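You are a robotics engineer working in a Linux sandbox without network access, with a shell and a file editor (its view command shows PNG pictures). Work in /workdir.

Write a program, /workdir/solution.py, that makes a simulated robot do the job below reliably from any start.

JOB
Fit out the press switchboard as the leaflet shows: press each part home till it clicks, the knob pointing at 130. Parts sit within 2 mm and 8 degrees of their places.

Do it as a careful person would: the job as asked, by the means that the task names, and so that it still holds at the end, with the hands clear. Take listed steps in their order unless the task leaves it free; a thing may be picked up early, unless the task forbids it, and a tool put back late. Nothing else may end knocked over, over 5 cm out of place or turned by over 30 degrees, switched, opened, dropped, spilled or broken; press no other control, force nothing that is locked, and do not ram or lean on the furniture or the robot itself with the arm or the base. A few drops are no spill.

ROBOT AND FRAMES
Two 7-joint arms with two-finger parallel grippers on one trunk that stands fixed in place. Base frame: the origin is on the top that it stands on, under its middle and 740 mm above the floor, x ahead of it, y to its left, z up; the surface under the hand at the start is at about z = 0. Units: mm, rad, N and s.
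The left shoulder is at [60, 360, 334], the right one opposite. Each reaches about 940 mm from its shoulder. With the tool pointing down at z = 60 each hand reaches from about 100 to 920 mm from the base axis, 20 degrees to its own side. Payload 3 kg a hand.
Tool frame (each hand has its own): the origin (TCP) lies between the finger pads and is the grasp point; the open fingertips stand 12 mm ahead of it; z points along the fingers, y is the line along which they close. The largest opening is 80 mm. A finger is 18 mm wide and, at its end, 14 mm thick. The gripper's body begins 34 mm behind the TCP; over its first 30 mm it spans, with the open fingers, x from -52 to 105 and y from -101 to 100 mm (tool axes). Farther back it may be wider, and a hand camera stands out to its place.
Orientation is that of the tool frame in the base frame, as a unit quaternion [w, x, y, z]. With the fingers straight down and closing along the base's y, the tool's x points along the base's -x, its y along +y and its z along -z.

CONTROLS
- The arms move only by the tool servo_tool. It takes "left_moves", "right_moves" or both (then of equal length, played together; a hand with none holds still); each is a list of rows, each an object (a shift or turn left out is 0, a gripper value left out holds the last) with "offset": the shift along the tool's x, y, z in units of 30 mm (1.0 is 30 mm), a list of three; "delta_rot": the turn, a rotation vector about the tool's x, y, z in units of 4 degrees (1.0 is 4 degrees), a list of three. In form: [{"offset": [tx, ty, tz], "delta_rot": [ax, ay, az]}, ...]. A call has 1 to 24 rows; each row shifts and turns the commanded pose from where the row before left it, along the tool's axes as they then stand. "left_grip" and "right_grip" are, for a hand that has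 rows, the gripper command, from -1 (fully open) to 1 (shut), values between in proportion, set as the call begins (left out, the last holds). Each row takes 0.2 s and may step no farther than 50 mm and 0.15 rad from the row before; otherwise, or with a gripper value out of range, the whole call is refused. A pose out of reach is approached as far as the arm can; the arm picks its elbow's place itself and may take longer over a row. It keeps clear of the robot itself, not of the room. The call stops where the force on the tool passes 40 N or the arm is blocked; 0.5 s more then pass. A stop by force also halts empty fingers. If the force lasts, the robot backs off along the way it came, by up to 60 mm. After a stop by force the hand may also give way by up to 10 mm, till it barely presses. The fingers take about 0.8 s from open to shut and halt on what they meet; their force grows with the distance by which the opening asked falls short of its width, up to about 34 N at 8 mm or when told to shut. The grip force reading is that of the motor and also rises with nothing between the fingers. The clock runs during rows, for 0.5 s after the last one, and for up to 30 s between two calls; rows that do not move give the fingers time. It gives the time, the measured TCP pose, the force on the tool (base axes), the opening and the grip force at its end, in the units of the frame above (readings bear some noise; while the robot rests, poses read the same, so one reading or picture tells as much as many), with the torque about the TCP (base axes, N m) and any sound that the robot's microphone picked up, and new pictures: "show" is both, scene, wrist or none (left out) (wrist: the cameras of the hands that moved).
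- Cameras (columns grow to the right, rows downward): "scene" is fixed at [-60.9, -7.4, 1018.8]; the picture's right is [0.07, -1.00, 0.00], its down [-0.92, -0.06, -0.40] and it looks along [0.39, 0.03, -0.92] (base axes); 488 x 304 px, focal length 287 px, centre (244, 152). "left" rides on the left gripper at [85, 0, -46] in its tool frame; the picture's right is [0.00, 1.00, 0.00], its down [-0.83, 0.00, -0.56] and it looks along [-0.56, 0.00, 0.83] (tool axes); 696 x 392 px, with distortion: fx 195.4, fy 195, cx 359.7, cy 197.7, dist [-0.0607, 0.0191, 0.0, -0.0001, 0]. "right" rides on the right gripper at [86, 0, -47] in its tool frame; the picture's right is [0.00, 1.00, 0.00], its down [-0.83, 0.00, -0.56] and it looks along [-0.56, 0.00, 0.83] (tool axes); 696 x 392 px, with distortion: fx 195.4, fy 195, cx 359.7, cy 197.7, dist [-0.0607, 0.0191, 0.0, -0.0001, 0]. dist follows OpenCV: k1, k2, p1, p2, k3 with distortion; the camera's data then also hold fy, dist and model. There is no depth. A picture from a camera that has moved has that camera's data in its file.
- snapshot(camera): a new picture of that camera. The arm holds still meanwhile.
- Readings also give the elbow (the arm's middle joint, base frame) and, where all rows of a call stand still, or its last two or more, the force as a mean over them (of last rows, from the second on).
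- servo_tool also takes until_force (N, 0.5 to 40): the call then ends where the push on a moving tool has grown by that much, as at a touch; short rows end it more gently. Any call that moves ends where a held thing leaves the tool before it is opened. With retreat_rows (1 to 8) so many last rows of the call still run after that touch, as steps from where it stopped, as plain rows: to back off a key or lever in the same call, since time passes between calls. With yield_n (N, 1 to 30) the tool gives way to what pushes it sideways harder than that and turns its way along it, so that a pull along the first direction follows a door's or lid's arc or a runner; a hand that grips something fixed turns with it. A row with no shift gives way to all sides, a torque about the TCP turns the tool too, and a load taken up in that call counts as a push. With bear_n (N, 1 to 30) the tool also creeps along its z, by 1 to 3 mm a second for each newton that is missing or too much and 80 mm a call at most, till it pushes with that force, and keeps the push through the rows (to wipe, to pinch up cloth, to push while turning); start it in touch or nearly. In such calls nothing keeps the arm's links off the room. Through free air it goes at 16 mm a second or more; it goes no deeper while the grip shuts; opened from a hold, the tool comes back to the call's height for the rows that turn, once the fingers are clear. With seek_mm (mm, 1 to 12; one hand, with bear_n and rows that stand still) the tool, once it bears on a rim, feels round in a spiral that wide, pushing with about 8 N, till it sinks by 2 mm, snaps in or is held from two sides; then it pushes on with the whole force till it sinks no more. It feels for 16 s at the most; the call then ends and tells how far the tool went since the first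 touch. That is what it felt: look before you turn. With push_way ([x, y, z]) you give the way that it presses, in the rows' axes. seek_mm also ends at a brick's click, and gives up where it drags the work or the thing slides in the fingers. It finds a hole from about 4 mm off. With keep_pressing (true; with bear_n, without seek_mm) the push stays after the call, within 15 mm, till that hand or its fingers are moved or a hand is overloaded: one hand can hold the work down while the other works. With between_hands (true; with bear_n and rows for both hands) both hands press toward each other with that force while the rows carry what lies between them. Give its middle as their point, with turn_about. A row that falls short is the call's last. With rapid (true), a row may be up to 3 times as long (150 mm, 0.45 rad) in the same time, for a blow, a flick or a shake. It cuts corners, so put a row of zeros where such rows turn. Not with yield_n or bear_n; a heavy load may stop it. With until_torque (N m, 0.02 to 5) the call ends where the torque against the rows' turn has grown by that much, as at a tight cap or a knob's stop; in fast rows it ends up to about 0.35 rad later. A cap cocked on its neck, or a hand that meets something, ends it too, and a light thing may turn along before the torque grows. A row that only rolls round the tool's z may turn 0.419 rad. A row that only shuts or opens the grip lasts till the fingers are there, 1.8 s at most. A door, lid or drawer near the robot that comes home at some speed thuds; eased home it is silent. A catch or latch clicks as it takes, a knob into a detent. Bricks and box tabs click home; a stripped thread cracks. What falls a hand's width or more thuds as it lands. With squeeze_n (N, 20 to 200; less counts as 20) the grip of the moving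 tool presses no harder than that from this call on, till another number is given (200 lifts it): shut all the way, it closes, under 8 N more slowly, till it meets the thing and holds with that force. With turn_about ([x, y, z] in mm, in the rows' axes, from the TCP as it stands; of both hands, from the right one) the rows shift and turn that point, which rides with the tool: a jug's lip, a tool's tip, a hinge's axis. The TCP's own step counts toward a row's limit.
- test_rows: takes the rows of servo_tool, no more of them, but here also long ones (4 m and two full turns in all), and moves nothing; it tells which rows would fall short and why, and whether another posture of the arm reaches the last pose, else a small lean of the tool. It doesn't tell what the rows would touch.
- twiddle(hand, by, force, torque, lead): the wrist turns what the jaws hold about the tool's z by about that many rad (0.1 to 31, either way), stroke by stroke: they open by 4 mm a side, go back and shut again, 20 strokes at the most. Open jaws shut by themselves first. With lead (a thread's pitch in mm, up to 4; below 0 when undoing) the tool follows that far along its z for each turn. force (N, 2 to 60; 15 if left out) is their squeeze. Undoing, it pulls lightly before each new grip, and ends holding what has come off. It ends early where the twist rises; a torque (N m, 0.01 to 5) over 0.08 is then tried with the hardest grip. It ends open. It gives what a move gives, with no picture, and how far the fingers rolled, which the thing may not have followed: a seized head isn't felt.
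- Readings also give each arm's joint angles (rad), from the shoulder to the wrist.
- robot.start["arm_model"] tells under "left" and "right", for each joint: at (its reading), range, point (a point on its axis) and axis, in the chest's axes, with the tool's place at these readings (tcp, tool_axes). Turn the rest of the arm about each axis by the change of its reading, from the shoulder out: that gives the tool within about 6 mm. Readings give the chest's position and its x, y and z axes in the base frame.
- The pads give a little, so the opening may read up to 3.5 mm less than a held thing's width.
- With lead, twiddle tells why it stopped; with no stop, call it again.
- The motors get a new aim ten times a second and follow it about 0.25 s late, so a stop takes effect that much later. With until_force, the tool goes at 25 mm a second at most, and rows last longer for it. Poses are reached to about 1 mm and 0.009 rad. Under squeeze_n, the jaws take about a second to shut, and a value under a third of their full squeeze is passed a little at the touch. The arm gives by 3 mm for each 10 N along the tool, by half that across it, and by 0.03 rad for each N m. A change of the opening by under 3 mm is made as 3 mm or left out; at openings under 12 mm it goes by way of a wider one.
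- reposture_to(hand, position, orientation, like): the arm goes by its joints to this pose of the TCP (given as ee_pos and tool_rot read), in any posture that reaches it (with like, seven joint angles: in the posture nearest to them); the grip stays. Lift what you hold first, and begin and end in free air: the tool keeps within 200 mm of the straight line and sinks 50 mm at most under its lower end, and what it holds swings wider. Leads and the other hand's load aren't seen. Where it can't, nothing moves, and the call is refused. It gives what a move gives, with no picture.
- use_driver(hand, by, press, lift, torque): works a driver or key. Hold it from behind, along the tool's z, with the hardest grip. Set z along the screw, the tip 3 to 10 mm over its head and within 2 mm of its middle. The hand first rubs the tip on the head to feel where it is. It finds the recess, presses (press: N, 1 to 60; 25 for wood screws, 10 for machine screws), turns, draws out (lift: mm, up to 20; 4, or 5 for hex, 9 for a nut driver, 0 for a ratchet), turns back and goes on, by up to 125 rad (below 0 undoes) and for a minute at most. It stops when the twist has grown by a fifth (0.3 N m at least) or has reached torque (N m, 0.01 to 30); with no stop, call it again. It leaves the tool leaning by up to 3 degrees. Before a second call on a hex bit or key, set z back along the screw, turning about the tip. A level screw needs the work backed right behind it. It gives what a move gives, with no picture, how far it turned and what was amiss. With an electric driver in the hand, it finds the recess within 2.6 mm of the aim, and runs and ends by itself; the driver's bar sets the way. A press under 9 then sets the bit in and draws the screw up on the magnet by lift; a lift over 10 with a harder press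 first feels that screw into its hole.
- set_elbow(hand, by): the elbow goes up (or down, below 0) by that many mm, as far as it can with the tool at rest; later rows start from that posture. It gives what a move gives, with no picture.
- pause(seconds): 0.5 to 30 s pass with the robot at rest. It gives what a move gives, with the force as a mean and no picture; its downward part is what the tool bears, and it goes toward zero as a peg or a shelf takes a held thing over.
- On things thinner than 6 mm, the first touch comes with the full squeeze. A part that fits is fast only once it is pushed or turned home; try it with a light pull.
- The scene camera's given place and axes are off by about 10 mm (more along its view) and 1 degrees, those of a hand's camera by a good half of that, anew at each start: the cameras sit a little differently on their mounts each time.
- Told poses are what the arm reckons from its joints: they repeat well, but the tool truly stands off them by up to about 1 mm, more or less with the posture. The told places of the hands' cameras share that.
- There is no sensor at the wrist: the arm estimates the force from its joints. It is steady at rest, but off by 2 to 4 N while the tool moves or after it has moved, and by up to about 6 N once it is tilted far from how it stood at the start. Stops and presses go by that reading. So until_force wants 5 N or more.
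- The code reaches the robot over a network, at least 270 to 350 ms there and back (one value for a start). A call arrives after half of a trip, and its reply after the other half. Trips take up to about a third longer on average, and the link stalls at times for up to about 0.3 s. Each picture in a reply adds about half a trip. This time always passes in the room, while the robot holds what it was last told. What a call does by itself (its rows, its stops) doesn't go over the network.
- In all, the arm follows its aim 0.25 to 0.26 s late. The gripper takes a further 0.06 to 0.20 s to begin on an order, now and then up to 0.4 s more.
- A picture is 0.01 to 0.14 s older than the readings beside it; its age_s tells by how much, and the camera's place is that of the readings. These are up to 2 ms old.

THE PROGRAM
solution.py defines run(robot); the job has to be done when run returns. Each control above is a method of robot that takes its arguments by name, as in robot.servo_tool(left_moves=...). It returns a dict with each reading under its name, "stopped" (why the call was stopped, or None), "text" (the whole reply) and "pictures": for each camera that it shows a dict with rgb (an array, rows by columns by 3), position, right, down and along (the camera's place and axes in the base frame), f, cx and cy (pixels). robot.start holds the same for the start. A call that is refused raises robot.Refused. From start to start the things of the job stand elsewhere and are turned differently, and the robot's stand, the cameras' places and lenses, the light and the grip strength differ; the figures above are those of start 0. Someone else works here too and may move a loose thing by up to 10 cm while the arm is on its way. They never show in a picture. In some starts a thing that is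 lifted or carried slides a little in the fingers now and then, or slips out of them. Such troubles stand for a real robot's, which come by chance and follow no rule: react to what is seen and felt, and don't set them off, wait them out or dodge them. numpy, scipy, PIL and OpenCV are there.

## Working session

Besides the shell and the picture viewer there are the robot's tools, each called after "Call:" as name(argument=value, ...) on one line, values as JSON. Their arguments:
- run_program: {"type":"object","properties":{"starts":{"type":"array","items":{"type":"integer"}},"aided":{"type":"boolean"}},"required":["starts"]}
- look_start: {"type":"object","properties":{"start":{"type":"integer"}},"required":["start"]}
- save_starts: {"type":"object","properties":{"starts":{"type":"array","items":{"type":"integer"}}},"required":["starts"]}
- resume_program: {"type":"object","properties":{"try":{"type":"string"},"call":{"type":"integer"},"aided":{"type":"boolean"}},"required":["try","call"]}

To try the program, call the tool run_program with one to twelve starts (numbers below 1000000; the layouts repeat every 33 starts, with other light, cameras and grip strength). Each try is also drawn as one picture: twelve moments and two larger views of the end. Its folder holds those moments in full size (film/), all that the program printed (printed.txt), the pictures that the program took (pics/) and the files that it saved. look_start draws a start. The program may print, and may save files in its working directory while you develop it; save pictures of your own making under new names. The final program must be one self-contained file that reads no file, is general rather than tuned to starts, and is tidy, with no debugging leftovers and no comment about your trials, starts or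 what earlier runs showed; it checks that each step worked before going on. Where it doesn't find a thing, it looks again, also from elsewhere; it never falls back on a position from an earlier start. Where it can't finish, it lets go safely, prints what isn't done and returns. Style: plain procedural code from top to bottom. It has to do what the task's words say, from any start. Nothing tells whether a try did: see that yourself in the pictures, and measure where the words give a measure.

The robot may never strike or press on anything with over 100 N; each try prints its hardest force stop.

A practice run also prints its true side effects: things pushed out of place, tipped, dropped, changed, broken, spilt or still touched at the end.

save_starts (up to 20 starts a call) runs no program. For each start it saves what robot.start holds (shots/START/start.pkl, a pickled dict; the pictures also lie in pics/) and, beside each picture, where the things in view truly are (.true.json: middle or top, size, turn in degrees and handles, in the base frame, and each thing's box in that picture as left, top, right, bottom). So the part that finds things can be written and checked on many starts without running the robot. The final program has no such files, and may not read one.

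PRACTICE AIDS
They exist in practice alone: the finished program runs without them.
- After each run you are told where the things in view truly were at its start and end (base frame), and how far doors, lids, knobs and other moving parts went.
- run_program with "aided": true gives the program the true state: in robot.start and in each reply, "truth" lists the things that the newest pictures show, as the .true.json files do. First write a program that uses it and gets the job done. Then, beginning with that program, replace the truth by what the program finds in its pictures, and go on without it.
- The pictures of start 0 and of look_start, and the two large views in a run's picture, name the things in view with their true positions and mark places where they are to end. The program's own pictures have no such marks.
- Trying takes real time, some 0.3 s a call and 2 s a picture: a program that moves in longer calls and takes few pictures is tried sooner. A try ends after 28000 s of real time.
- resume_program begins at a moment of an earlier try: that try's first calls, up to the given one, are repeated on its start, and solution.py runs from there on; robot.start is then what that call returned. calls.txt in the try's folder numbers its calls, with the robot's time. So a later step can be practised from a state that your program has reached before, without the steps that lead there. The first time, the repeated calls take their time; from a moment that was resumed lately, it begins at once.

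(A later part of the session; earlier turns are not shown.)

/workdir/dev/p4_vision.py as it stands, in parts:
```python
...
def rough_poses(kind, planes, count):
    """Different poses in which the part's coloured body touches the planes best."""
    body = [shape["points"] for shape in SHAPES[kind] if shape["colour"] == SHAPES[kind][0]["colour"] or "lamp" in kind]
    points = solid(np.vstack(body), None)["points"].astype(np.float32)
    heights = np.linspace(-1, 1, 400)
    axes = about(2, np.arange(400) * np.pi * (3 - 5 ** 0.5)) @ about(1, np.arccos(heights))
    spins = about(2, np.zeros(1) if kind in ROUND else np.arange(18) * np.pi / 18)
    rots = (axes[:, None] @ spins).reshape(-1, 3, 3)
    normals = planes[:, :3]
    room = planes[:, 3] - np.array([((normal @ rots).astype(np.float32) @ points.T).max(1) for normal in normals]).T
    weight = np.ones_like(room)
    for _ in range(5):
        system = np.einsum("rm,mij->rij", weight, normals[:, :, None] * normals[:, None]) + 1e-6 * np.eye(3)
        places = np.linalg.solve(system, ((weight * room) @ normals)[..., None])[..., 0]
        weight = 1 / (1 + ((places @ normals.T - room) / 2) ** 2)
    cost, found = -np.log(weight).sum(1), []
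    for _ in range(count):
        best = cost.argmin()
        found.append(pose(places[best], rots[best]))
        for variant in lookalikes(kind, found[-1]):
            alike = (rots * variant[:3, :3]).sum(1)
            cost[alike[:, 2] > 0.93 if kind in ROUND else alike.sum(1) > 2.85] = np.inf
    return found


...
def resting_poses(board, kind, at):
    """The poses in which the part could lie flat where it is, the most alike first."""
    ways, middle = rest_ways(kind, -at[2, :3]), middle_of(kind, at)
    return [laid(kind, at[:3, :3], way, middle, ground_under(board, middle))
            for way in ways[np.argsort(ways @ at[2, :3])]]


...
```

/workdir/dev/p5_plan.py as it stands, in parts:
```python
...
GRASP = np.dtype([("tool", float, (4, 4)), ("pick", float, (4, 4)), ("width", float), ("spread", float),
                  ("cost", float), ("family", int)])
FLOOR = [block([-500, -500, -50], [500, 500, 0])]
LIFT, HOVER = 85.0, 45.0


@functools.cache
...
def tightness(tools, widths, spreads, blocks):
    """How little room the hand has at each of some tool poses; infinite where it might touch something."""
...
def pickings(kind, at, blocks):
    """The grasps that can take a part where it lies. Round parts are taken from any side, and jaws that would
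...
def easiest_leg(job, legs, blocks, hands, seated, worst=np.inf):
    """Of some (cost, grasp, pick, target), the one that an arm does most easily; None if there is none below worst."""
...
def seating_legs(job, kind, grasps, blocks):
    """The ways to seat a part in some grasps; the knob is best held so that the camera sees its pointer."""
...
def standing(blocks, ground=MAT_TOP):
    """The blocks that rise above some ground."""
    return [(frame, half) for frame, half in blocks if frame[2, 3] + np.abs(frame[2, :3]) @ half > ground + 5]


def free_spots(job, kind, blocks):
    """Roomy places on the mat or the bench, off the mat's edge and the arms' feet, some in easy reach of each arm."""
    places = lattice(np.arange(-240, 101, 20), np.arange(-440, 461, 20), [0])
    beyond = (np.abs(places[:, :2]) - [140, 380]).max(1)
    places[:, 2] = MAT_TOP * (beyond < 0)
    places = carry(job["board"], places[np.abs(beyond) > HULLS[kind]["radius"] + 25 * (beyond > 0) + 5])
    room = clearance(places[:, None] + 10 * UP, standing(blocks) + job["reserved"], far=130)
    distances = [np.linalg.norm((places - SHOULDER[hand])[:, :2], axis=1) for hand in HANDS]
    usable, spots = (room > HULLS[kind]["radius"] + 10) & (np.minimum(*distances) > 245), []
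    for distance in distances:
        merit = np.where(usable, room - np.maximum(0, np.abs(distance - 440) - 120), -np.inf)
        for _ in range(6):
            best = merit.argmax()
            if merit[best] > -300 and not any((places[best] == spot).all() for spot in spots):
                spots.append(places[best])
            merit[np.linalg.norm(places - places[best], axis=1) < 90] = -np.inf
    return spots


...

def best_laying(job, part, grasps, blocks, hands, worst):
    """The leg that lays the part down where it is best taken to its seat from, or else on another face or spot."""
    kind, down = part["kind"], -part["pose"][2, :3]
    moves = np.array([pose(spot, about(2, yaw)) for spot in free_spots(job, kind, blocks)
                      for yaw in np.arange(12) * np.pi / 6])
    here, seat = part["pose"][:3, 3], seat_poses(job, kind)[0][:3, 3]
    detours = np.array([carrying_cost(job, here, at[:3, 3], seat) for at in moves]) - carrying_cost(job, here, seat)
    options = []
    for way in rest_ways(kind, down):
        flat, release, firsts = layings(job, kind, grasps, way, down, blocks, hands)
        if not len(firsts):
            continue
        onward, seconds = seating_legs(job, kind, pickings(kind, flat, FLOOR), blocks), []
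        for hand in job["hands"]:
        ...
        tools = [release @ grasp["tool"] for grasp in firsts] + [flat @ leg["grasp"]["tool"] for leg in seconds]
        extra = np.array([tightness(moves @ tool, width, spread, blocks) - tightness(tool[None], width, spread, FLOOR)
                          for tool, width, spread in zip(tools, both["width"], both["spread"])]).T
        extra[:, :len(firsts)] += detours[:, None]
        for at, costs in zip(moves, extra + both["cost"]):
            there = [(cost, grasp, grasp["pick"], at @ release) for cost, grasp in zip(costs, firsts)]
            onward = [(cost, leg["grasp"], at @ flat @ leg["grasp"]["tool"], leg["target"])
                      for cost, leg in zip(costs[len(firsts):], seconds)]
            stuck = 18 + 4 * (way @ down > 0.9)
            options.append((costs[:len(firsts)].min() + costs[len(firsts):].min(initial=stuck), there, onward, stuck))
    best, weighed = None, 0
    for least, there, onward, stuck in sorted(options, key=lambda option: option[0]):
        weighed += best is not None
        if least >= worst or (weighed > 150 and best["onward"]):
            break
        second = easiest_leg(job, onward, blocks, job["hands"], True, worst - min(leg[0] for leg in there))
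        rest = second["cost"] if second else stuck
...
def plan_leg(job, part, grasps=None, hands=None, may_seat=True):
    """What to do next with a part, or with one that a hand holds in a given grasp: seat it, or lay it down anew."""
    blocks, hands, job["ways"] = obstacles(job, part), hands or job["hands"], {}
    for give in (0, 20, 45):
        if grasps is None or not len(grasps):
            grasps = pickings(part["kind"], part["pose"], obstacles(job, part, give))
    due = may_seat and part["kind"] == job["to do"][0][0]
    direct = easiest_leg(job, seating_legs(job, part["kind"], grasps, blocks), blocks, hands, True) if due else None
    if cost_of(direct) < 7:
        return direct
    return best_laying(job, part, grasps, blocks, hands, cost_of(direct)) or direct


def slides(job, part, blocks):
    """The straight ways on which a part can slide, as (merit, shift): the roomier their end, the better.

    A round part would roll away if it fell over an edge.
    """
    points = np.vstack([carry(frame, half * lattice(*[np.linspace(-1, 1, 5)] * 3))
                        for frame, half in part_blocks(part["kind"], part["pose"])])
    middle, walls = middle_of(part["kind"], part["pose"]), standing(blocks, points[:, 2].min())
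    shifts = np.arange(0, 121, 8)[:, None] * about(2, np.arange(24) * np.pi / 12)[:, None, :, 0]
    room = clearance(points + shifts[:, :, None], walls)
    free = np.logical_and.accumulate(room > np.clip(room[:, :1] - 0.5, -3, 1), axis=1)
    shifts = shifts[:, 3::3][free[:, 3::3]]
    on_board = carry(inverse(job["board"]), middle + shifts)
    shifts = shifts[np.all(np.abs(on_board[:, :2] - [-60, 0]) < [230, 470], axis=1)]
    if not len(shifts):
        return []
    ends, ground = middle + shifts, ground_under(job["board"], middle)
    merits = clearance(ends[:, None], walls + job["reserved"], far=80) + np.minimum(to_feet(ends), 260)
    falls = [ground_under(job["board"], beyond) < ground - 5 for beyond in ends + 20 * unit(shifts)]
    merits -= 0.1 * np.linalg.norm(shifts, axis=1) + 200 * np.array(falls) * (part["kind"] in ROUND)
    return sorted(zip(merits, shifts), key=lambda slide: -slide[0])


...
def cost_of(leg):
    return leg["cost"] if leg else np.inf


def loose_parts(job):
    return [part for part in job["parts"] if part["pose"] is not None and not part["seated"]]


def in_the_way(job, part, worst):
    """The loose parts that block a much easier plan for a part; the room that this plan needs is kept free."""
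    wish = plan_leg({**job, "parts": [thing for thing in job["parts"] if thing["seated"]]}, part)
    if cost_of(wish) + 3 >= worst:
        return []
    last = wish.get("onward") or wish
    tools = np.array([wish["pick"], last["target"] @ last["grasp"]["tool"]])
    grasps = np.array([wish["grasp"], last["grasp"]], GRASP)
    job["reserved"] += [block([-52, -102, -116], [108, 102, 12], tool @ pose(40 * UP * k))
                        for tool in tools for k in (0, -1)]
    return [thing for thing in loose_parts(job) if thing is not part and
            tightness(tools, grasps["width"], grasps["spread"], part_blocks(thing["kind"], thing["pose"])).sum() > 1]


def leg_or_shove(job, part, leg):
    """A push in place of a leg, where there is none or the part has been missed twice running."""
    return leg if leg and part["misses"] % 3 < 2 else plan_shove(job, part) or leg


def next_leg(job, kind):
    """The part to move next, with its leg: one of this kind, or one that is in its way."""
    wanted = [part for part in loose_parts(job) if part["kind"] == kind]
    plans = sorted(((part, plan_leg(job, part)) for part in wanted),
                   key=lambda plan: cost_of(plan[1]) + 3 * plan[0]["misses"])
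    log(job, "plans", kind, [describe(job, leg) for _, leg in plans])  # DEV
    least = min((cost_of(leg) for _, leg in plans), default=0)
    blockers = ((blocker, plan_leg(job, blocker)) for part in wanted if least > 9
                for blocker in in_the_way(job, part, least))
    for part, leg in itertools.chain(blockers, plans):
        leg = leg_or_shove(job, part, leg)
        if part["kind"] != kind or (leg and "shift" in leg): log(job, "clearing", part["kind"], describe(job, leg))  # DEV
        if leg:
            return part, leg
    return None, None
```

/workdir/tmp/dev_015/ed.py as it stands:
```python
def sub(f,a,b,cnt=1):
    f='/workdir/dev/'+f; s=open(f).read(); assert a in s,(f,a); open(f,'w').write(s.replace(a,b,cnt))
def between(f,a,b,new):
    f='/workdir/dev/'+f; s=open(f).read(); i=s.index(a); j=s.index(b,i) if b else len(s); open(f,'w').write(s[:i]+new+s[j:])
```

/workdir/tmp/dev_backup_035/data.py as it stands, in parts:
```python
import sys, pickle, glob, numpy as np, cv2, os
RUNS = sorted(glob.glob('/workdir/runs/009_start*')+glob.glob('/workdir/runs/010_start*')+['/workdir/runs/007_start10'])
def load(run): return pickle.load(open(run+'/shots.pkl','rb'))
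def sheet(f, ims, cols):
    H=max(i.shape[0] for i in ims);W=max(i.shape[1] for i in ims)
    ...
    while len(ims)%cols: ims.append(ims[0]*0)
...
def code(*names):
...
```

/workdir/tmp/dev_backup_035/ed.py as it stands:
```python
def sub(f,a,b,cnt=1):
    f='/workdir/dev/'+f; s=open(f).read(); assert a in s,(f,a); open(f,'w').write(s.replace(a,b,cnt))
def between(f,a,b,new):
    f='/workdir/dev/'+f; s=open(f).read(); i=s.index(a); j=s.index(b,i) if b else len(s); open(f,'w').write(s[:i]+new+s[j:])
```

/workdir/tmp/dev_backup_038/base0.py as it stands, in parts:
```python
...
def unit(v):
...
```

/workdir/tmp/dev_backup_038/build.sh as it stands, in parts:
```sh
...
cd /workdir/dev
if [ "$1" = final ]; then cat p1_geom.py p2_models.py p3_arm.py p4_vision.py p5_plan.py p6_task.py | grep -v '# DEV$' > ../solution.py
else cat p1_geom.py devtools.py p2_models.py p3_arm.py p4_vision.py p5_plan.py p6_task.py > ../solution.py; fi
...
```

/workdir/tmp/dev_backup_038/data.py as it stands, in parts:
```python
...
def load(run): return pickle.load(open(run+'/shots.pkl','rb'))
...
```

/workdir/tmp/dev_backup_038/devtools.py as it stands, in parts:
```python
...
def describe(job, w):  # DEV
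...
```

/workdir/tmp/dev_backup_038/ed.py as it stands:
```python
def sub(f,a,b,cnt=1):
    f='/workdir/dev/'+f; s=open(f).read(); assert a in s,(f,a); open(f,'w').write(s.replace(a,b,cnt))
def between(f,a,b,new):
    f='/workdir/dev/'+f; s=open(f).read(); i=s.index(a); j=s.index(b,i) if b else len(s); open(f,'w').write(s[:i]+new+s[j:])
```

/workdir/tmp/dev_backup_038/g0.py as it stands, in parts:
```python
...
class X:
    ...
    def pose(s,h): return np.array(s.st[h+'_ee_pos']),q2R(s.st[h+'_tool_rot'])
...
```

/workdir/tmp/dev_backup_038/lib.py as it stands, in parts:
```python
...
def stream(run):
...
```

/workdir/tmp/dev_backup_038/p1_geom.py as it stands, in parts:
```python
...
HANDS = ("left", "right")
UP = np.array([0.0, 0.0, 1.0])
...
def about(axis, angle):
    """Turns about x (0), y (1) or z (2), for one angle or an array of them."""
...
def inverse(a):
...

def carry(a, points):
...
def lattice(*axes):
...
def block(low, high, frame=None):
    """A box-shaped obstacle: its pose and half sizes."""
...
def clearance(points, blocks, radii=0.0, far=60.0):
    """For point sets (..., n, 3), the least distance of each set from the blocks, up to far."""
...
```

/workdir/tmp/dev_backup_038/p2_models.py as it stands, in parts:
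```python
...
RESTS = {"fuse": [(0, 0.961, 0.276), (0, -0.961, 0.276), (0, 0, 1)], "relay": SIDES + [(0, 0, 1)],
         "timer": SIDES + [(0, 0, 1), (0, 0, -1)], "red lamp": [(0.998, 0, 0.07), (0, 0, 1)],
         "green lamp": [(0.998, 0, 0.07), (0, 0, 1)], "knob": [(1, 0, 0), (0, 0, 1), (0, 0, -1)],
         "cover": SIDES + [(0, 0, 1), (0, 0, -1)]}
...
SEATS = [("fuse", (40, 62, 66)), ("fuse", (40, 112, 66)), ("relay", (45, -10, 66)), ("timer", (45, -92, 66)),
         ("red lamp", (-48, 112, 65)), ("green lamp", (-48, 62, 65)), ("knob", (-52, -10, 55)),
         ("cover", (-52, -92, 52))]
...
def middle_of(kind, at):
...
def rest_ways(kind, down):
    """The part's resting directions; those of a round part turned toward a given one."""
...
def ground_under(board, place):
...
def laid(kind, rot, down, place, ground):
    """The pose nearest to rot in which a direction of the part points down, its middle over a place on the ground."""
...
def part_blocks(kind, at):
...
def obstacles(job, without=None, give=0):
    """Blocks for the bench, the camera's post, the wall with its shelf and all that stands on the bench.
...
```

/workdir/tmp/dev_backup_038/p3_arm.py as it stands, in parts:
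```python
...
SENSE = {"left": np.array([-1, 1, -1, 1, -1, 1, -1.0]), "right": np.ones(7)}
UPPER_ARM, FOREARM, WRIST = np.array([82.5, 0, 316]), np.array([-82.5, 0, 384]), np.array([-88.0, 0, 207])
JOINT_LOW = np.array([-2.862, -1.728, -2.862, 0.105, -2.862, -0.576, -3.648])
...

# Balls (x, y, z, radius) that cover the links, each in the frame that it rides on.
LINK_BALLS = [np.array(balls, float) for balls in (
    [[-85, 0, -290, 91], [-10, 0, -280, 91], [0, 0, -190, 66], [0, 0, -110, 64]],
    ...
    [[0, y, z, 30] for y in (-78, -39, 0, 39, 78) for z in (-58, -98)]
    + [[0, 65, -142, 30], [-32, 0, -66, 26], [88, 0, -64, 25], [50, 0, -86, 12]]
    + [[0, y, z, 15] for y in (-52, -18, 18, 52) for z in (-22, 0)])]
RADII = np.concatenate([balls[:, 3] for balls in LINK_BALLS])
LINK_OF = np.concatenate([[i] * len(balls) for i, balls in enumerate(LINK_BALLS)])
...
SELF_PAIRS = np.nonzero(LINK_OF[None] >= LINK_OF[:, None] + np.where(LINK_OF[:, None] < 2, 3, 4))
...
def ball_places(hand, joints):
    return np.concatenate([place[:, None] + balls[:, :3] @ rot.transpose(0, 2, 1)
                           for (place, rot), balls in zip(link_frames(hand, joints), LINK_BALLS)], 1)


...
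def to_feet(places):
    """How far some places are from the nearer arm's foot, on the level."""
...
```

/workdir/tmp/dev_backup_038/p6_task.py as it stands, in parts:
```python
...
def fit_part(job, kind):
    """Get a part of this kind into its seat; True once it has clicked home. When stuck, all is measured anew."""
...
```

View /workdir/tmp/a.png

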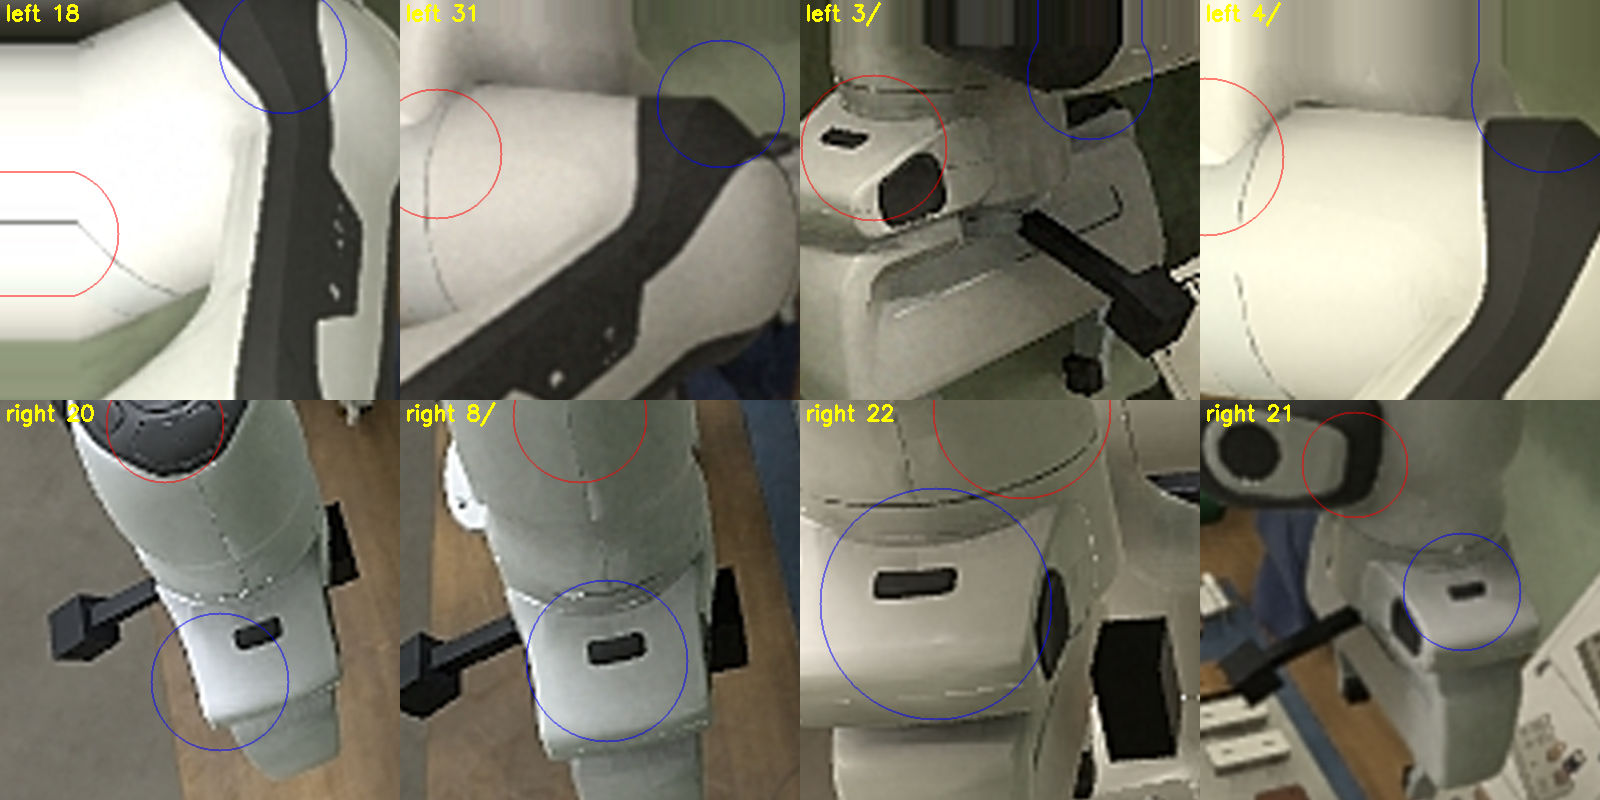

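```bash
cd /workdir; export OMP_NUM_THREADS=1 OPENBLAS_NUM_THREADS=1; cat > /tmp/e1.py <<'E'
from ed import *
sub('p3_arm.py','''# Balls (x, y, z, radius) that cover the links, each in the frame that it rides on.
''','''# Balls (x, y, z, radius) that cover the right arm's links, each in the frame that it rides on; the left is mirrored.
''')
sub('p3_arm.py','''    + [[0, 65, -142, 30], [-32,''','''    + [[0, -65, -142, 30], [0, 65, -142, 30], [-32,''')
sub('p3_arm.py','''    return np.concatenate([place[:, None] + balls[:, :3] @ rot.transpose(0, 2, 1)
''','''    return np.concatenate([place[:, None] + (balls[:, :3] * MIRROR[hand]) @ rot.transpose(0, 2, 1)
''')
sub('p3_arm.py','''UPPER_ARM, FOREARM, WRIST =''','''MIRROR = {"left": np.array([1, -1, 1]), "right": np.ones(3)}
UPPER_ARM, FOREARM, WRIST =''')
E
cd dev; PYTHONPATH=. python /tmp/e1.py; cd ..; cat > tmp/b10.py <<'E'
import sys; sys.path.insert(0,'/workdir/dev')
from lib import *
ref,ok=pickle.load(open('tmp/b5.pkl','rb'))
def feat(h,q):
    b=ball_places(h,np.array(q))[0]; i,j=SELF_PAIRS
    d=np.linalg.norm(b[i]-b[j],axis=1)-RADII[i]-RADII[j]
    return [d[(LINK_OF[i]==a)&(LINK_OF[j]==c)].min() for a,c in pairs]+list(q)+[h=='left']
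pairs=[(0,3),(0,4),(0,5),(0,6),(1,4),(1,5),(1,6),(2,6)]
R=np.unique(np.array([feat(h,g) for h,s,g in ref if s[3]<g[3] and s[3]<2.86]).round(2),axis=0); O=np.array([feat(h,q) for h,q in ok])
bins=[-50,0,10,20,25,30,35,40,45,50,55,60,70,90]
print(bins)
for c,p in enumerate(pairs):
    if R[:,c].min()<90: print(p); print('  ref',np.histogram(R[:,c],bins)[0]); print('  ok ',np.histogram(O[:,c],bins)[0])
print(R[R[:,:8].min(1)>55][:,8:])
E
python tmp/b10.py
```

```text
[-50, 0, 10, 20, 25, 30, 35, 40, 45, 50, 55, 60, 70, 90]
(0, 4)
  ref [ 0  0  0  0  0  0  1  1  0  4  1  2 26]
  ok  [ 0  0  0  0  0  0  0  0  0  0  1  1 14]
(0, 5)
  ref [0 0 0 0 0 0 0 0 0 0 1 0 0]
  ok  [ 0  0  0  0  0  0  0  0  0  0  0  2 16]
(0, 6)
  ref [0 0 0 0 2 2 4 2 1 0 1 2 4]
  ok  [  0   0   0   0   0   1   9  16  24  10  10  45 163]
(1, 4)
  ref [48 29 16  2  0  0  1  0  0  0  0  1  1]
  ok  [  0   1   7  10   8   7  14  12  25  73  82 121 241]
(1, 5)
  ref [0 0 0 0 0 1 1 0 1 0 1 0 5]
  ok  [ 0  0  0  1 11  7  3 11  8 14 19 26 50]
(1, 6)
  ref [0 0 0 0 0 0 1 6 0 5 0 4 4]
  ok  [  0   0   0   3   3   8  10   5   8  26  25  66 143]
[[-0.59 -0.87  1.24  2.86  0.6   0.55 -0.9   1.  ]
 [ 1.83  0.54 -1.48  2.82  1.49  0.4  -1.14  0.  ]
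 [-1.81  0.55  1.72  2.82  0.76  0.62 -1.77  1.  ]
 [-1.81  0.55  1.71  2.81  0.77  0.62 -1.77  1.  ]
 [-1.81  0.54  1.71  2.81  0.77  0.63 -1.77  1.  ]
 [-1.81  0.55  1.72  2.81  0.77  0.62 -1.77  1.  ]
 [-1.96  0.44  1.75  2.79  0.76  0.77 -1.29  1.  ]
 [-1.97  0.44  1.75  2.79  0.75  0.77 -1.29  1.  ]
 [-1.96  0.44  1.76  2.79  0.76  0.77 -1.29  1.  ]
 [-1.96  0.43  1.75  2.78  0.75  0.77 -1.29  1.  ]
 [-0.53  0.39  1.14  2.7  -1.67 -0.08  1.39  1.  ]
 [-0.05  0.21  0.76  2.72 -0.11 -0.47 -1.45  1.  ]
 [-0.04  0.2   0.76  2.72 -0.1  -0.47 -1.45  1.  ]
 [-2.12  0.35  1.79  2.76  0.73  0.89 -0.82  1.  ]
 [-2.11  0.35  1.79  2.76  0.73  0.89 -0.82  1.  ]
 [-2.12  0.35  1.79  2.76  0.72  0.89 -0.82  1.  ]
 [-2.12  0.35  1.8   2.76  0.73  0.89 -0.82  1.  ]
 [-2.26  0.28  1.83  2.74  0.69  0.99 -0.35  1.  ]
 [-2.27  0.28  1.84  2.74  0.69  0.99 -0.35  1.  ]
 [-2.26  0.28  1.84  2.74  0.69  0.99 -0.35  1.  ]
 [-2.26  0.28  1.83  2.73  0.68  0.99 -0.35  1.  ]
 [ 0.61  0.14  0.43  2.62 -2.68  0.63 -3.41  0.  ]
 [-0.01  0.46  1.08  2.54 -2.44  0.85 -0.67  0.  ]
 [-1.79  0.31  1.74  2.6   0.07  0.97 -1.06  1.  ]
 [-1.03  1.13  1.55  2.31 -1.48 -0.42 -0.74  1.  ]
 [ 2.31 -0.27 -1.85  2.55  1.12  0.72 -1.61  1.  ]
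 [ 2.4  -0.43 -1.81  2.52  1.13  0.54 -1.22  1.  ]
 [ 2.51 -0.39 -1.88  2.48  1.    0.51 -1.37  1.  ]
 [-1.86 -0.2   2.66  2.43  0.11 -0.26  0.66  0.  ]
 [ 0.3   0.27  0.71  2.39 -0.33  0.57 -0.82  0.  ]
 [-1.66 -0.27  0.73  2.45 -1.19  0.57 -0.25  0.  ]]
```

```bash
cd /workdir; export OMP_NUM_THREADS=1 OPENBLAS_NUM_THREADS=1; cat > tmp/states.py <<'E'
import sys; sys.path.insert(0,'/workdir/dev')
from lib import *
out={}
for d in sorted(glob.glob('runs/03[0-8]_*'))+sorted(glob.glob('runs/040_*')):
    n=int(d.split('start')[1])%33
    try: S=stream(d[5:])
    except: continue
    for v,j in S[1:]:
        if all(p['pose'] is not None for p in j['parts']) and not any(p['seated'] for p in j['parts']):
            j['to do']=list(SEATS); j['held']=dict.fromkeys(HANDS); out[n]=j; break
print(sorted(out)); pickle.dump(out,open('tmp/states.pkl','wb'))
E
python tmp/states.py; cat > tmp/simplan.py <<'E'
"""simplan.py layouts [seed]: planner only, perfect execution; with a seed, parts get thrown about at random"""
import sys,copy; sys.path.insert(0,'/workdir/dev')
from lib import *
import os
NS['log']=(lambda job,*w: print('     ',*w)) if os.environ.get('TALK') else (lambda job,*w: None)
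ST=pickle.load(open('/workdir/tmp/states.pkl','rb'))
def throw(job,part,near,rng,far=110):
    kind=part['kind']
    for _ in range(200):
        a=rng.uniform(0,7); p=near+rng.uniform(0,far)*np.array([np.cos(a),np.sin(a),0])
        ways=unit(RESTS[kind]); way=ways[rng.integers(len(ways))]
        at=laid(kind,Rotation.random(random_state=rng).as_matrix(),way,p,ground_under(job['board'],p))
        pts=np.vstack([carry(f,h*lattice(*[np.linspace(-1,1,5)]*3)) for f,h in part_blocks(kind,at)])
        b=carry(inverse(job['board']),p)
        if clearance(pts,standing(obstacles(job,part),ground_under(job['board'],p)))>0.5 and to_feet(p)>140 and b[1]>-500 and b[0]>-380:
            part['pose']=at; return
def sim(job,rng=None):
    job=copy.deepcopy(job); seq=[]; t0=time.time()
    if rng:
        for k in rng.choice(8,3): throw(job,job['parts'][k],middle_of(job['parts'][k]['kind'],job['parts'][k]['pose']),rng)
    def move1(job,kind):
        part,leg=next_leg(job,kind)
        if not leg: seq.append('NONE'); pickle.dump(job,open('/workdir/tmp/stuck_%s.pkl'%TAG,'wb')); return False
        if os.environ.get('TALK'): print(part['kind'],describe(job,leg))
        tag=part['kind'].split()[0][0].upper()+('l' if 'lamp' in part['kind'] else '')
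        if 'shift' in leg: part['pose']=leg['target']; seq.append(tag+'~')
        elif rng and rng.random()<0.12:
            throw(job,part,np.array([*(leg['pick'][:2,3]+rng.random()*(leg['target'][:2,3]-leg['pick'][:2,3])),0]),rng,80); seq.append(tag+'!')
        elif leg['seated']: part['pose'],part['seated']=leg['target'],True; seq.append('%s%.0f'%(tag,leg['cost']))
        else: part['pose']=resting_poses(job['board'],part['kind'],leg['target'])[0]; seq.append('(%s%.0f)'%(tag,leg['cost']))
        return True
    NS['make_a_move']=move1; NS['forget']=lambda *a: None
    while job['to do'] and fit_part(job,job['to do'][0][0]): job['to do'].pop(0)
    if job['to do']: pickle.dump(job,open('/workdir/tmp/stuck_%s.pkl'%TAG,'wb'))
    print(TAG,'FAIL' if job['to do'] else 'ok',len(seq),'%.0fs'%(time.time()-t0),' '.join(seq),flush=True)
if __name__=='__main__':
    for n in eval(sys.argv[1]):
        seed=int(sys.argv[2]) if len(sys.argv)>2 else None; TAG='%d_%s'%(n,seed)
        try: sim(ST[n],None if seed is None else np.random.default_rng([n,seed]))
        except Exception: import traceback; print(TAG,'CRASH',traceback.format_exc()[-400:],flush=True)
E
TALK=1 timeout 500 python tmp/simplan.py "[9]" | cut -c1-260
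```

```text
[0, 1, 2, 3, 4, 5, 6, 7, 8, 9, 10, 11, 12, 13, 14, 15, 16, 17, 18, 19, 20, 21, 22, 23, 24, 25, 26, 27, 28, 29, 30, 31, 32]
      plans fuse ['right w60 cost 11.3 b22>b18 az60 lay [  36. -346.   25.] [-0.    0.96  0.28] THEN left w44 cost 7.0 b42>c64 az90', 'right w60 cost 11.9 b22>b22 az-120 lay [  36. -346.   25.] [-0.    0.96  0.28] THEN left w44 cost 7.0 b42>c64 az90']
      clearing timer left w44 cost 2.3 b20>b20 az150 lay [  60. -320.   23.] [-0. -0. -1.] THEN right w44 cost 0.7 b0>c0 az37
timer left w44 cost 2.3 b20>b20 az150 lay [  60. -320.   23.] [-0. -0. -1.] THEN right w44 cost 0.7 b0>c0 az37
      plans fuse ['right w60 cost 10.5 b22>b18 az-0 lay [-227.   -0.   13.] [-0.    0.96  0.28] THEN left w44 cost 6.1 b42>c64 az90', 'right w60 cost 22.0 c26>b48 az30 lay [-220. -140.   26.] [-0. -0.  1.] THEN none']
fuse right w60 cost 10.5 b22>b18 az-0 lay [-227.   -0.   13.] [-0.    0.96  0.28] THEN left w44 cost 6.1 b42>c64 az90
      plans fuse ['left w44 cost 6.1 b42>c64 az90', 'left w60 cost 13.8 b6>b6 az-30 lay [-226. -196.   13.] [-0.    0.96  0.28] THEN left w44 cost 6.4 b42>c64 az90']
fuse left w44 cost 6.1 b42>c64 az90
      plans fuse ['right w60 cost 21.9 c26>b48 az60 lay [-220.  -40.   26.] [-0. -0.  1.] THEN none']
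fuse right w60 cost 21.9 c26>b48 az60 lay [-220.  -40.   26.] [-0. -0.  1.] THEN none
      plans fuse ['right w60 cost 20.3 c36>b38 az30 lay [-214.    4.   13.] [-0.    0.96  0.28] THEN none']
fuse right w60 cost 20.3 c36>b38 az30 lay [-214.    4.   13.] [-0.    0.96  0.28] THEN none
      plans fuse ['right w60 cost 21.6 b46>c28 az30 lay [-220. -140.   26.] [-0. -0.  1.] THEN none']
fuse right w60 cost 21.6 b46>c28 az30 lay [-220. -140.   26.] [-0. -0.  1.] THEN none
      plans fuse ['right w60 cost 20.5 b52>c22 az-0 lay [-233. -140.   13.] [-0.    0.96  0.28] THEN none']
fuse right w60 cost 20.5 b52>c22 az-0 lay [-233. -140.   13.] [-0.    0.96  0.28] THEN none
      plans fuse ['left w60 cost 21.5 b50>c24 az-150 lay [ 100. -200.   38.] [-0. -0.  1.] THEN none']
fuse left w60 cost 21.5 b50>c24 az-150 lay [ 100. -200.   38.] [-0. -0.  1.] THEN none
      plans fuse ['right w60 cost 23.3 c0>c0 az-150 lay [ 100. -200.   38.] [-0. -0.  1.] THEN none']
9_None CRASH ^^^^^^^^^^^^^^^^^^^^^^^^^^^^^^
  File "/workdir/dev/p5_plan.py", line 238, in best_laying
    extra = np.array([tightness(moves @ tool, width, spread, blocks) - tightness(tool[None], width, spread, FLOOR)
                                ~~~~~~^~~~~~
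ValueError: matmul: Input operand 1 has a mismatch in its core dimension 0, with gufunc signature (n?,k),(k,m?)->(n?,m?) (size 4 is different from 0)
```

```bash
cd /workdir; export OMP_NUM_THREADS=1 OPENBLAS_NUM_THREADS=1; cat > tmp/b11.py <<'E'
import sys; sys.path.insert(0,'/workdir/dev')
from lib import *
job=stream('040_start207')[47][1]
fs=[p for p in job['parts'] if p['kind']=='fuse']
for p in job['parts']: print(p['kind'],p['pose'] is not None and carry(inverse(job['board']),middle_of(p['kind'],p['pose'])).round())
job=stream('040_start207')[48][1]
part=[p for p in job['parts'] if p['kind']=='fuse' and not p['seated']][0]; print(job['to do'][0])
blocks=obstacles(job,part); job['ways']={}
way=rest_ways('fuse',UP)[0]; flat=laid('fuse',np.eye(3),way,np.zeros(3),0.0)
onward=seating_legs(job,'fuse',pickings('fuse',flat,FLOOR),blocks)
print(len(onward))
legs=[(cost,grasp,None,target) for cost,grasp,_,target in onward]; sec=[]
for hand in HANDS:
  L=legs
  for _ in range(8):
    leg=easiest_leg(job,L,blocks,[hand],True)
    if not leg: break
    leg['pick']=flat@leg['grasp']['tool']; print(describe(job,leg)); sec.append(leg); L=[l for l in L if l[1]['family']!=leg['grasp']['family']]
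print([carry(inverse(job['board']),s).round()[:2].tolist() for s in free_spots(job,'fuse',blocks)])
t=time.time()
for x in range(100,-281,-20):
    row=''
    for y in range(460,-441,-20):
        b=max(abs(x)-140,abs(y)-380); p=carry(job['board'],[x,y,12*(b<0)])
        if clearance((p+10*UP)[None],standing(blocks))<40: row+=' ##'; continue
        moves=np.array([pose(p,about(2,a)) for a in np.arange(12)*np.pi/6]); L=[]
        for leg in sec[:4]:
            g=leg['grasp']; tools=moves@flat@g['tool']
            L+=[(g['cost']+c,g,tl,leg['target']) for c,tl in zip(tightness(tools,g['width'],g['spread'],blocks),tools) if np.isfinite(c)]
        c=cost_of(easiest_leg(job,L,blocks,['left'],True))
        row+='  .' if not L else '  x' if c==np.inf else '%3.0f'%c
    print('%4d'%x,row)
print(time.time()-t)
E
python tmp/b11.py
```

```text
fuse False
fuse [-153.  169.   11.]
relay [-14. 374.  27.]
timer [  60. -320.   46.]
red lamp [-219. -279.   11.]
green lamp [ -55. -302.   23.]
knob [-112. -392.   17.]
cover [  22. -237.   23.]
('fuse', (40, 112, 66))
5
left w44 cost 4.3 b50>c56 az90
left w44 cost 4.4 c30>b76 az90
left w44 cost 4.6 c26>b80 az90
left w44 cost 4.7 b46>c60 az90
left w44 cost 5.2 c34>b72 az90
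[[-220.0, -180.0], [-220.0, -40.0], [100.0, -200.0], [-220.0, 40.0], [-220.0, -60.0], [-220.0, -160.0]]
 100  ##  .  .  .  .  6 ## ## ## ## ## ## ## ## ## ## ## ## ## ## ## ## ## ## ## ## ## ## ## ## ## ##  .  .  .  .  . ## ## ## ## ##  .  .  x  8
  80  ##  .  .  .  .  6 ## ## ## ## ## ## ## ## ## ## ## ## ## ## ## ## ## ## ## ## ## ## ## ## ## ## ## ## ## ## ## ## ## ## ## ## ##  x  x  x
  60  ##  .  .  .  .  6 ## ## ## ## ## ## ## ## ## ## ## ## ## ## ## ## ## ## ## ## ## ## ## ## ## ## ## ## ## ## ## ## ## ## ## ## ##  x  x  8
  40  ##  .  .  . ## ## ## ## ## ## ## ## ## ## ## ## ## ## ## ## ## ## ## ## ## ## ## ## ## ## ## ## ## ## ## ## ## ## ## ## ## ##  x  x  x  8
  20  ##  . ## ## ## ## ## ## ## ## ## ## ## ## ## ## ## ## ## ## ## ## ## ## ## ## ## ## ## ## ## ## ## ## ## ## ## ## ## ## ## ##  x  x  x  x
   0  ##  . ## ## ## ## ## ## ## ## ## ## ## ## ## ## ## ## ## ## ## ## ## ## ## ## ## ## ## ## ## ## ## ## ## ## ## ## ## ## ##  6  x  x  8  8
 -20  ##  . ## ## ## ## ## ## ## ## ## ## ## ## ## ## ## ## ## ## ## ## ## ## ## ## ## ## ## ## ## ## ## ## ## ## ## ## ## ## ##  7  x  x  x  7
 -40  ##  . ## ## ## ## ## ## ## ## ## ## ## ## ## ## ## ## ## ## ## ## ## ## ## ## ## ## ## ## ## ## ## ## ## ## ## ## ## ## ##  7  x  x  x  8
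 -60  ##  . ## ## ## ## ## ## ## ## ## ## ## ## ## ## ## ## ## ## ## ## ## ## ## ## ## ## ## ## ## ## ## ## ## ## ## ## ## ## ##  x ## ##  x  8
 -80  ##  x  .  .  .  5  5 ## ## ## ## ## ## ## ## ## ## ## ## ## ## ## ## ## ## ## ## ## ## ## ## ## ## ## ## ## ## ## ## ## ## ## ## ## ## ##
-100  ##  9  .  .  .  5  6 ## ## ## ## ## ## ## ## ## ## ## ## ## ## ## ## ## ## ## ## ## ## ## ## ## ## ## ## ## ## ## ## ## ## ## ## ## ## ##
-120  ##  8  9  .  .  5  6  5 ## ## ## ## ## ## ## ## ## ## ## ## ## ## ## ## ## ## ## ## ## ## ## ##  7  8  8  6  5  6  5  6 ## ## ## ## ## ##
-140  ##  8  9  .  .  .  .  .  .  .  .  .  .  .  .  .  .  x  x  x  x  x  x  x  x  x  x  x  x  x  x  x  x  x  x  x  x  x  .  . ## ## ## ## ## ##
-160  ##  .  .  x  x  .  .  .  .  .  .  .  .  .  .  .  .  .  x  x  x  x  x  x  .  .  .  .  .  .  .  x  x  x  x  x  x  .  .  .  . ## ## ## ##  9
-180  ##  8  7  6  6  .  x  x  .  .  .  .  .  .  .  x  x  x  x  x  x  x  x  x  .  .  .  .  .  .  .  6  x  x  x  x ## ## ##  .  7  8  8  9  8  x
-200   7  8  7  6  6  6  6  x  .  .  .  .  x  x  x  x  x  x  x  x  x  x  x  x  .  .  .  .  .  6  x  6  6  7  6 ## ## ## ## ##  7  7  7  x  x  x
-220   6  x  x  6  6  6  x  .  .  .  .  .  .  7  6  7  7  7  7  7  7  8  8  8  7  7  7  7  6  6  6  6  6  6  6 ## ## ## ## ##  7  7  .  .  .  .
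-240   6  6  6  6  6  6  .  .  .  .  .  .  .  7  6  6  6  6  6  6  6  6  6  6  6  6  6  6  6  6  6  6  6  6  7 ## ## ## ## ##  7  .  .  .  .  .
-260   6  6  6  6  6  .  .  .  .  .  .  .  .  .  7  6  6  6  6  6  6  6  6  6 ## ## ## ## ## ## ##  6  6  6  7  x ## ## ##  7  x  .  .  .  .  .
-280   5  5  5  6  .  .  .  .  .  .  .  .  .  .  .  6  6  6  6  6  6  6  6 ## ## ## ## ## ## ## ## ##  6  6  6  x  x  6  9  x  .  .  .  .  .  .
9.052522659301758
```

```bash
cd /workdir; export OMP_NUM_THREADS=1 OPENBLAS_NUM_THREADS=1; cat > /tmp/e1.py <<'E'
from ed import *
sub('p5_plan.py','''def free_spots(job, kind, blocks):''','''def free_spots(job, kind, blocks, count, apart):''')
sub('p5_plan.py','''        for _ in range(6):
            best = merit.argmax()''','''        for _ in range(count):
            best = merit.argmax()''')
sub('p5_plan.py','''axis=1) < 90] = -np.inf''','''axis=1) < apart] = -np.inf''')
sub('p5_plan.py','''def best_laying(job, part, grasps, blocks, hands, worst):''','''def best_laying(job, part, grasps, spots, blocks, hands, worst):''')
sub('p5_plan.py','''    moves = np.array([pose(spot, about(2, yaw)) for spot in free_spots(job, kind, blocks)
                      for yaw in np.arange(12) * np.pi / 6])
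''','''    moves = np.array([pose(spot, about(2, yaw)) for spot in spots for yaw in np.arange(12) * np.pi / 6])
''')
sub('p5_plan.py','''            stuck = 18 + 4''','''            stuck = DEAD_END + 4''')
sub('p5_plan.py','''LIFT, HOVER = 85.0, 45.0
''','''LIFT, HOVER = 85.0, 45.0
DEAD_END = 18  # the cost of laying a part down so that no grip takes it straight to its seat
''')
between('p5_plan.py','''    direct = easiest_leg(job, seating_legs(''','''def slides(''','''    leg = easiest_leg(job, seating_legs(job, part["kind"], grasps, blocks), blocks, hands, True) if due else None
    for too_hard, count, apart in ((7, 6, 90), (DEAD_END, 30, 30)):
        spots = free_spots(job, part["kind"], blocks, count, apart) if cost_of(leg) > too_hard and len(grasps) else []
        if spots:
            leg = best_laying(job, part, grasps, spots, blocks, hands, cost_of(leg)) or leg
    return leg


''')
between('p5_plan.py','''def in_the_way(''','''def leg_or_shove(''','''def in_the_way(job, part, worst):
    """The loose parts that block a much easier plan for a part; the room that this plan needs is kept free of them."""
    wish = plan_leg({**job, "parts": [thing for thing in job["parts"] if thing["seated"]], "reserved": []}, part)
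    if cost_of(wish) + 3 >= worst:
        return []
    legs = [wish] + [wish["onward"]] * bool(wish.get("onward"))
    ends = [(tool, leg["grasp"]) for leg in legs for tool in (leg["pick"], leg["target"] @ leg["grasp"]["tool"])]
    tools, grasps = zip(*(ends if worst > DEAD_END else [ends[0], ends[-1]]))
    tools, grasps = np.array(tools), np.array(grasps, GRASP)
    blockers = [thing for thing in loose_parts(job) if thing is not part and tightness(
        tools, grasps["width"], grasps["spread"], part_blocks(thing["kind"], thing["pose"])).sum() > 1]
    job["reserved"] += [block([-52, -102, -116], [108, 102, 12], tool @ pose(40 * UP * k))
                        for tool in tools for k in (0, -1) if blockers]
    return blockers


''')
sub('p5_plan.py','''    plans = sorted(((part, plan_leg(job, part)) for part in wanted),''','''    plans = sorted(((part, plan_leg({**job, "reserved": []}, part)) for part in wanted),''')
E
cd dev; PYTHONPATH=. python /tmp/e1.py; cd ..; TALK=1 timeout 550 python tmp/simplan.py "[9]" | cut -c1-260
```

```text
      plans fuse ['right w60 cost 11.3 b22>b18 az60 lay [  36. -346.   25.] [-0.    0.96  0.28] THEN left w44 cost 7.0 b42>c64 az90', 'right w60 cost 11.9 b22>b22 az-120 lay [  36. -346.   25.] [-0.    0.96  0.28] THEN left w44 cost 7.0 b42>c64 az90']
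9_None CRASH workdir/dev/p5_plan.py", line 395, in <genexpr>
    for blocker in in_the_way(job, part, least))
                   ~~~~~~~~~~^^^^^^^^^^^^^^^^^^
  File "/workdir/dev/p5_plan.py", line 374, in in_the_way
    tools, grasps = np.array(tools), np.array(grasps, GRASP)
                                     ~~~~~~~~^^^^^^^^^^^^^^^
ValueError: could not assign tuple of length 2 to structure with 6 fields.
```

```bash
cd /workdir; export OMP_NUM_THREADS=1 OPENBLAS_NUM_THREADS=1; cat > /tmp/e1.py <<'E'
from ed import *
between('p5_plan.py','''    legs = [wish] + [wish["onward"]]''','''    blockers = [thing''','''    legs = [wish, wish.get("onward") or wish]
    ends = [0, 1, 2, 3] if worst > DEAD_END else [0, 3]
    tools = np.array([tool for leg in legs for tool in (leg["pick"], leg["target"] @ leg["grasp"]["tool"])])[ends]
    grasps = np.array([leg["grasp"] for leg in legs], GRASP).repeat(2)[ends]
''')
E
cd dev; PYTHONPATH=. python /tmp/e1.py; cd ..; TALK=1 timeout 550 python tmp/simplan.py "[9]" | cut -c1-260
```

```text
      plans fuse ['right w60 cost 11.3 b22>b18 az60 lay [  36. -346.   25.] [-0.    0.96  0.28] THEN left w44 cost 7.0 b42>c64 az90', 'right w60 cost 11.9 b22>b22 az-120 lay [  36. -346.   25.] [-0.    0.96  0.28] THEN left w44 cost 7.0 b42>c64 az90']
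      clearing timer left w44 cost 2.3 b20>b20 az150 lay [  60. -320.   23.] [-0. -0. -1.] THEN right w44 cost 0.7 b0>c0 az37
timer left w44 cost 2.3 b20>b20 az150 lay [  60. -320.   23.] [-0. -0. -1.] THEN right w44 cost 0.7 b0>c0 az37
      plans fuse ['right w60 cost 10.7 b22>b18 az-0 lay [-227.   40.   13.] [-0.    0.96  0.28] THEN left w44 cost 6.4 b42>c64 az90', 'left w60 cost 13.8 b6>b6 az-30 lay [-226. -196.   13.] [-0.    0.96  0.28] THEN left w44 cost 6.4 b42>c64 az90']
fuse right w60 cost 10.7 b22>b18 az-0 lay [-227.   40.   13.] [-0.    0.96  0.28] THEN left w44 cost 6.4 b42>c64 az90
      plans fuse ['left w44 cost 6.4 b42>c64 az90', 'right w60 cost 21.8 c26>b48 az60 lay [-220.  -60.   26.] [-0. -0.  1.] THEN none']
fuse left w44 cost 6.4 b42>c64 az90
      plans fuse ['left w60 cost 13.7 b6>b6 az-30 lay [-226. -196.   13.] [-0.    0.96  0.28] THEN left w44 cost 6.2 c26>b80 az90']
fuse left w60 cost 13.7 b6>b6 az-30 lay [-226. -196.   13.] [-0.    0.96  0.28] THEN left w44 cost 6.2 c26>b80 az90
      plans fuse ['left w44 cost 6.2 c26>b80 az90']
fuse left w44 cost 6.2 c26>b80 az90
      plans relay ['left w36 cost 3.7 b54>c36 az-90']
relay left w36 cost 3.7 b54>c36 az-90
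      plans timer ['right w44 cost 0.5 b8>b8 az180']
timer right w44 cost 0.5 b8>b8 az180
      plans red lamp ['left w21 cost 7.7 c14>c14 az88 lay [  40. -337.   23.] [0.88 0.47 0.07] THEN right w21 cost 5.1 b46>c48 az-134']
red lamp left w21 cost 7.7 c14>c14 az88 lay [  40. -337.   23.] [0.88 0.47 0.07] THEN right w21 cost 5.1 b46>c48 az-134
      plans red lamp ['right w21 cost 4.4 b58>c36 az-80']
red lamp right w21 cost 4.4 b58>c36 az-80
      plans green lamp ['right w21 cost 5.4 c38>b56 az-136']
green lamp right w21 cost 5.4 c38>b56 az-136
      plans knob ['right w32 cost 4.5 b58>b28 az162']
knob right w32 cost 4.5 b58>b28 az162
      plans cover ['left w59 cost 0.6 c0>b0 az37']
cover left w59 cost 0.6 c0>b0 az37
9_None ok 12 67s (T2) (F11) F6 (F14) F6 R4 T0 (Rl8) Rl4 Gl5 K5 C1
```

```bash
cd /workdir; export OMP_NUM_THREADS=1 OPENBLAS_NUM_THREADS=1; (python tmp/simplan.py "range(0,33,2)" > tmp/sp0.txt 2>&1 & python tmp/simplan.py "range(1,33,2)" > tmp/sp1.txt 2>&1; wait); cat tmp/sp0.txt tmp/sp1.txt | sort -n | cut -c1-200
```

```text
Still running in the background as job /tmp/bash_jobs.1000/3c81287e0334 (pid 12108).
```

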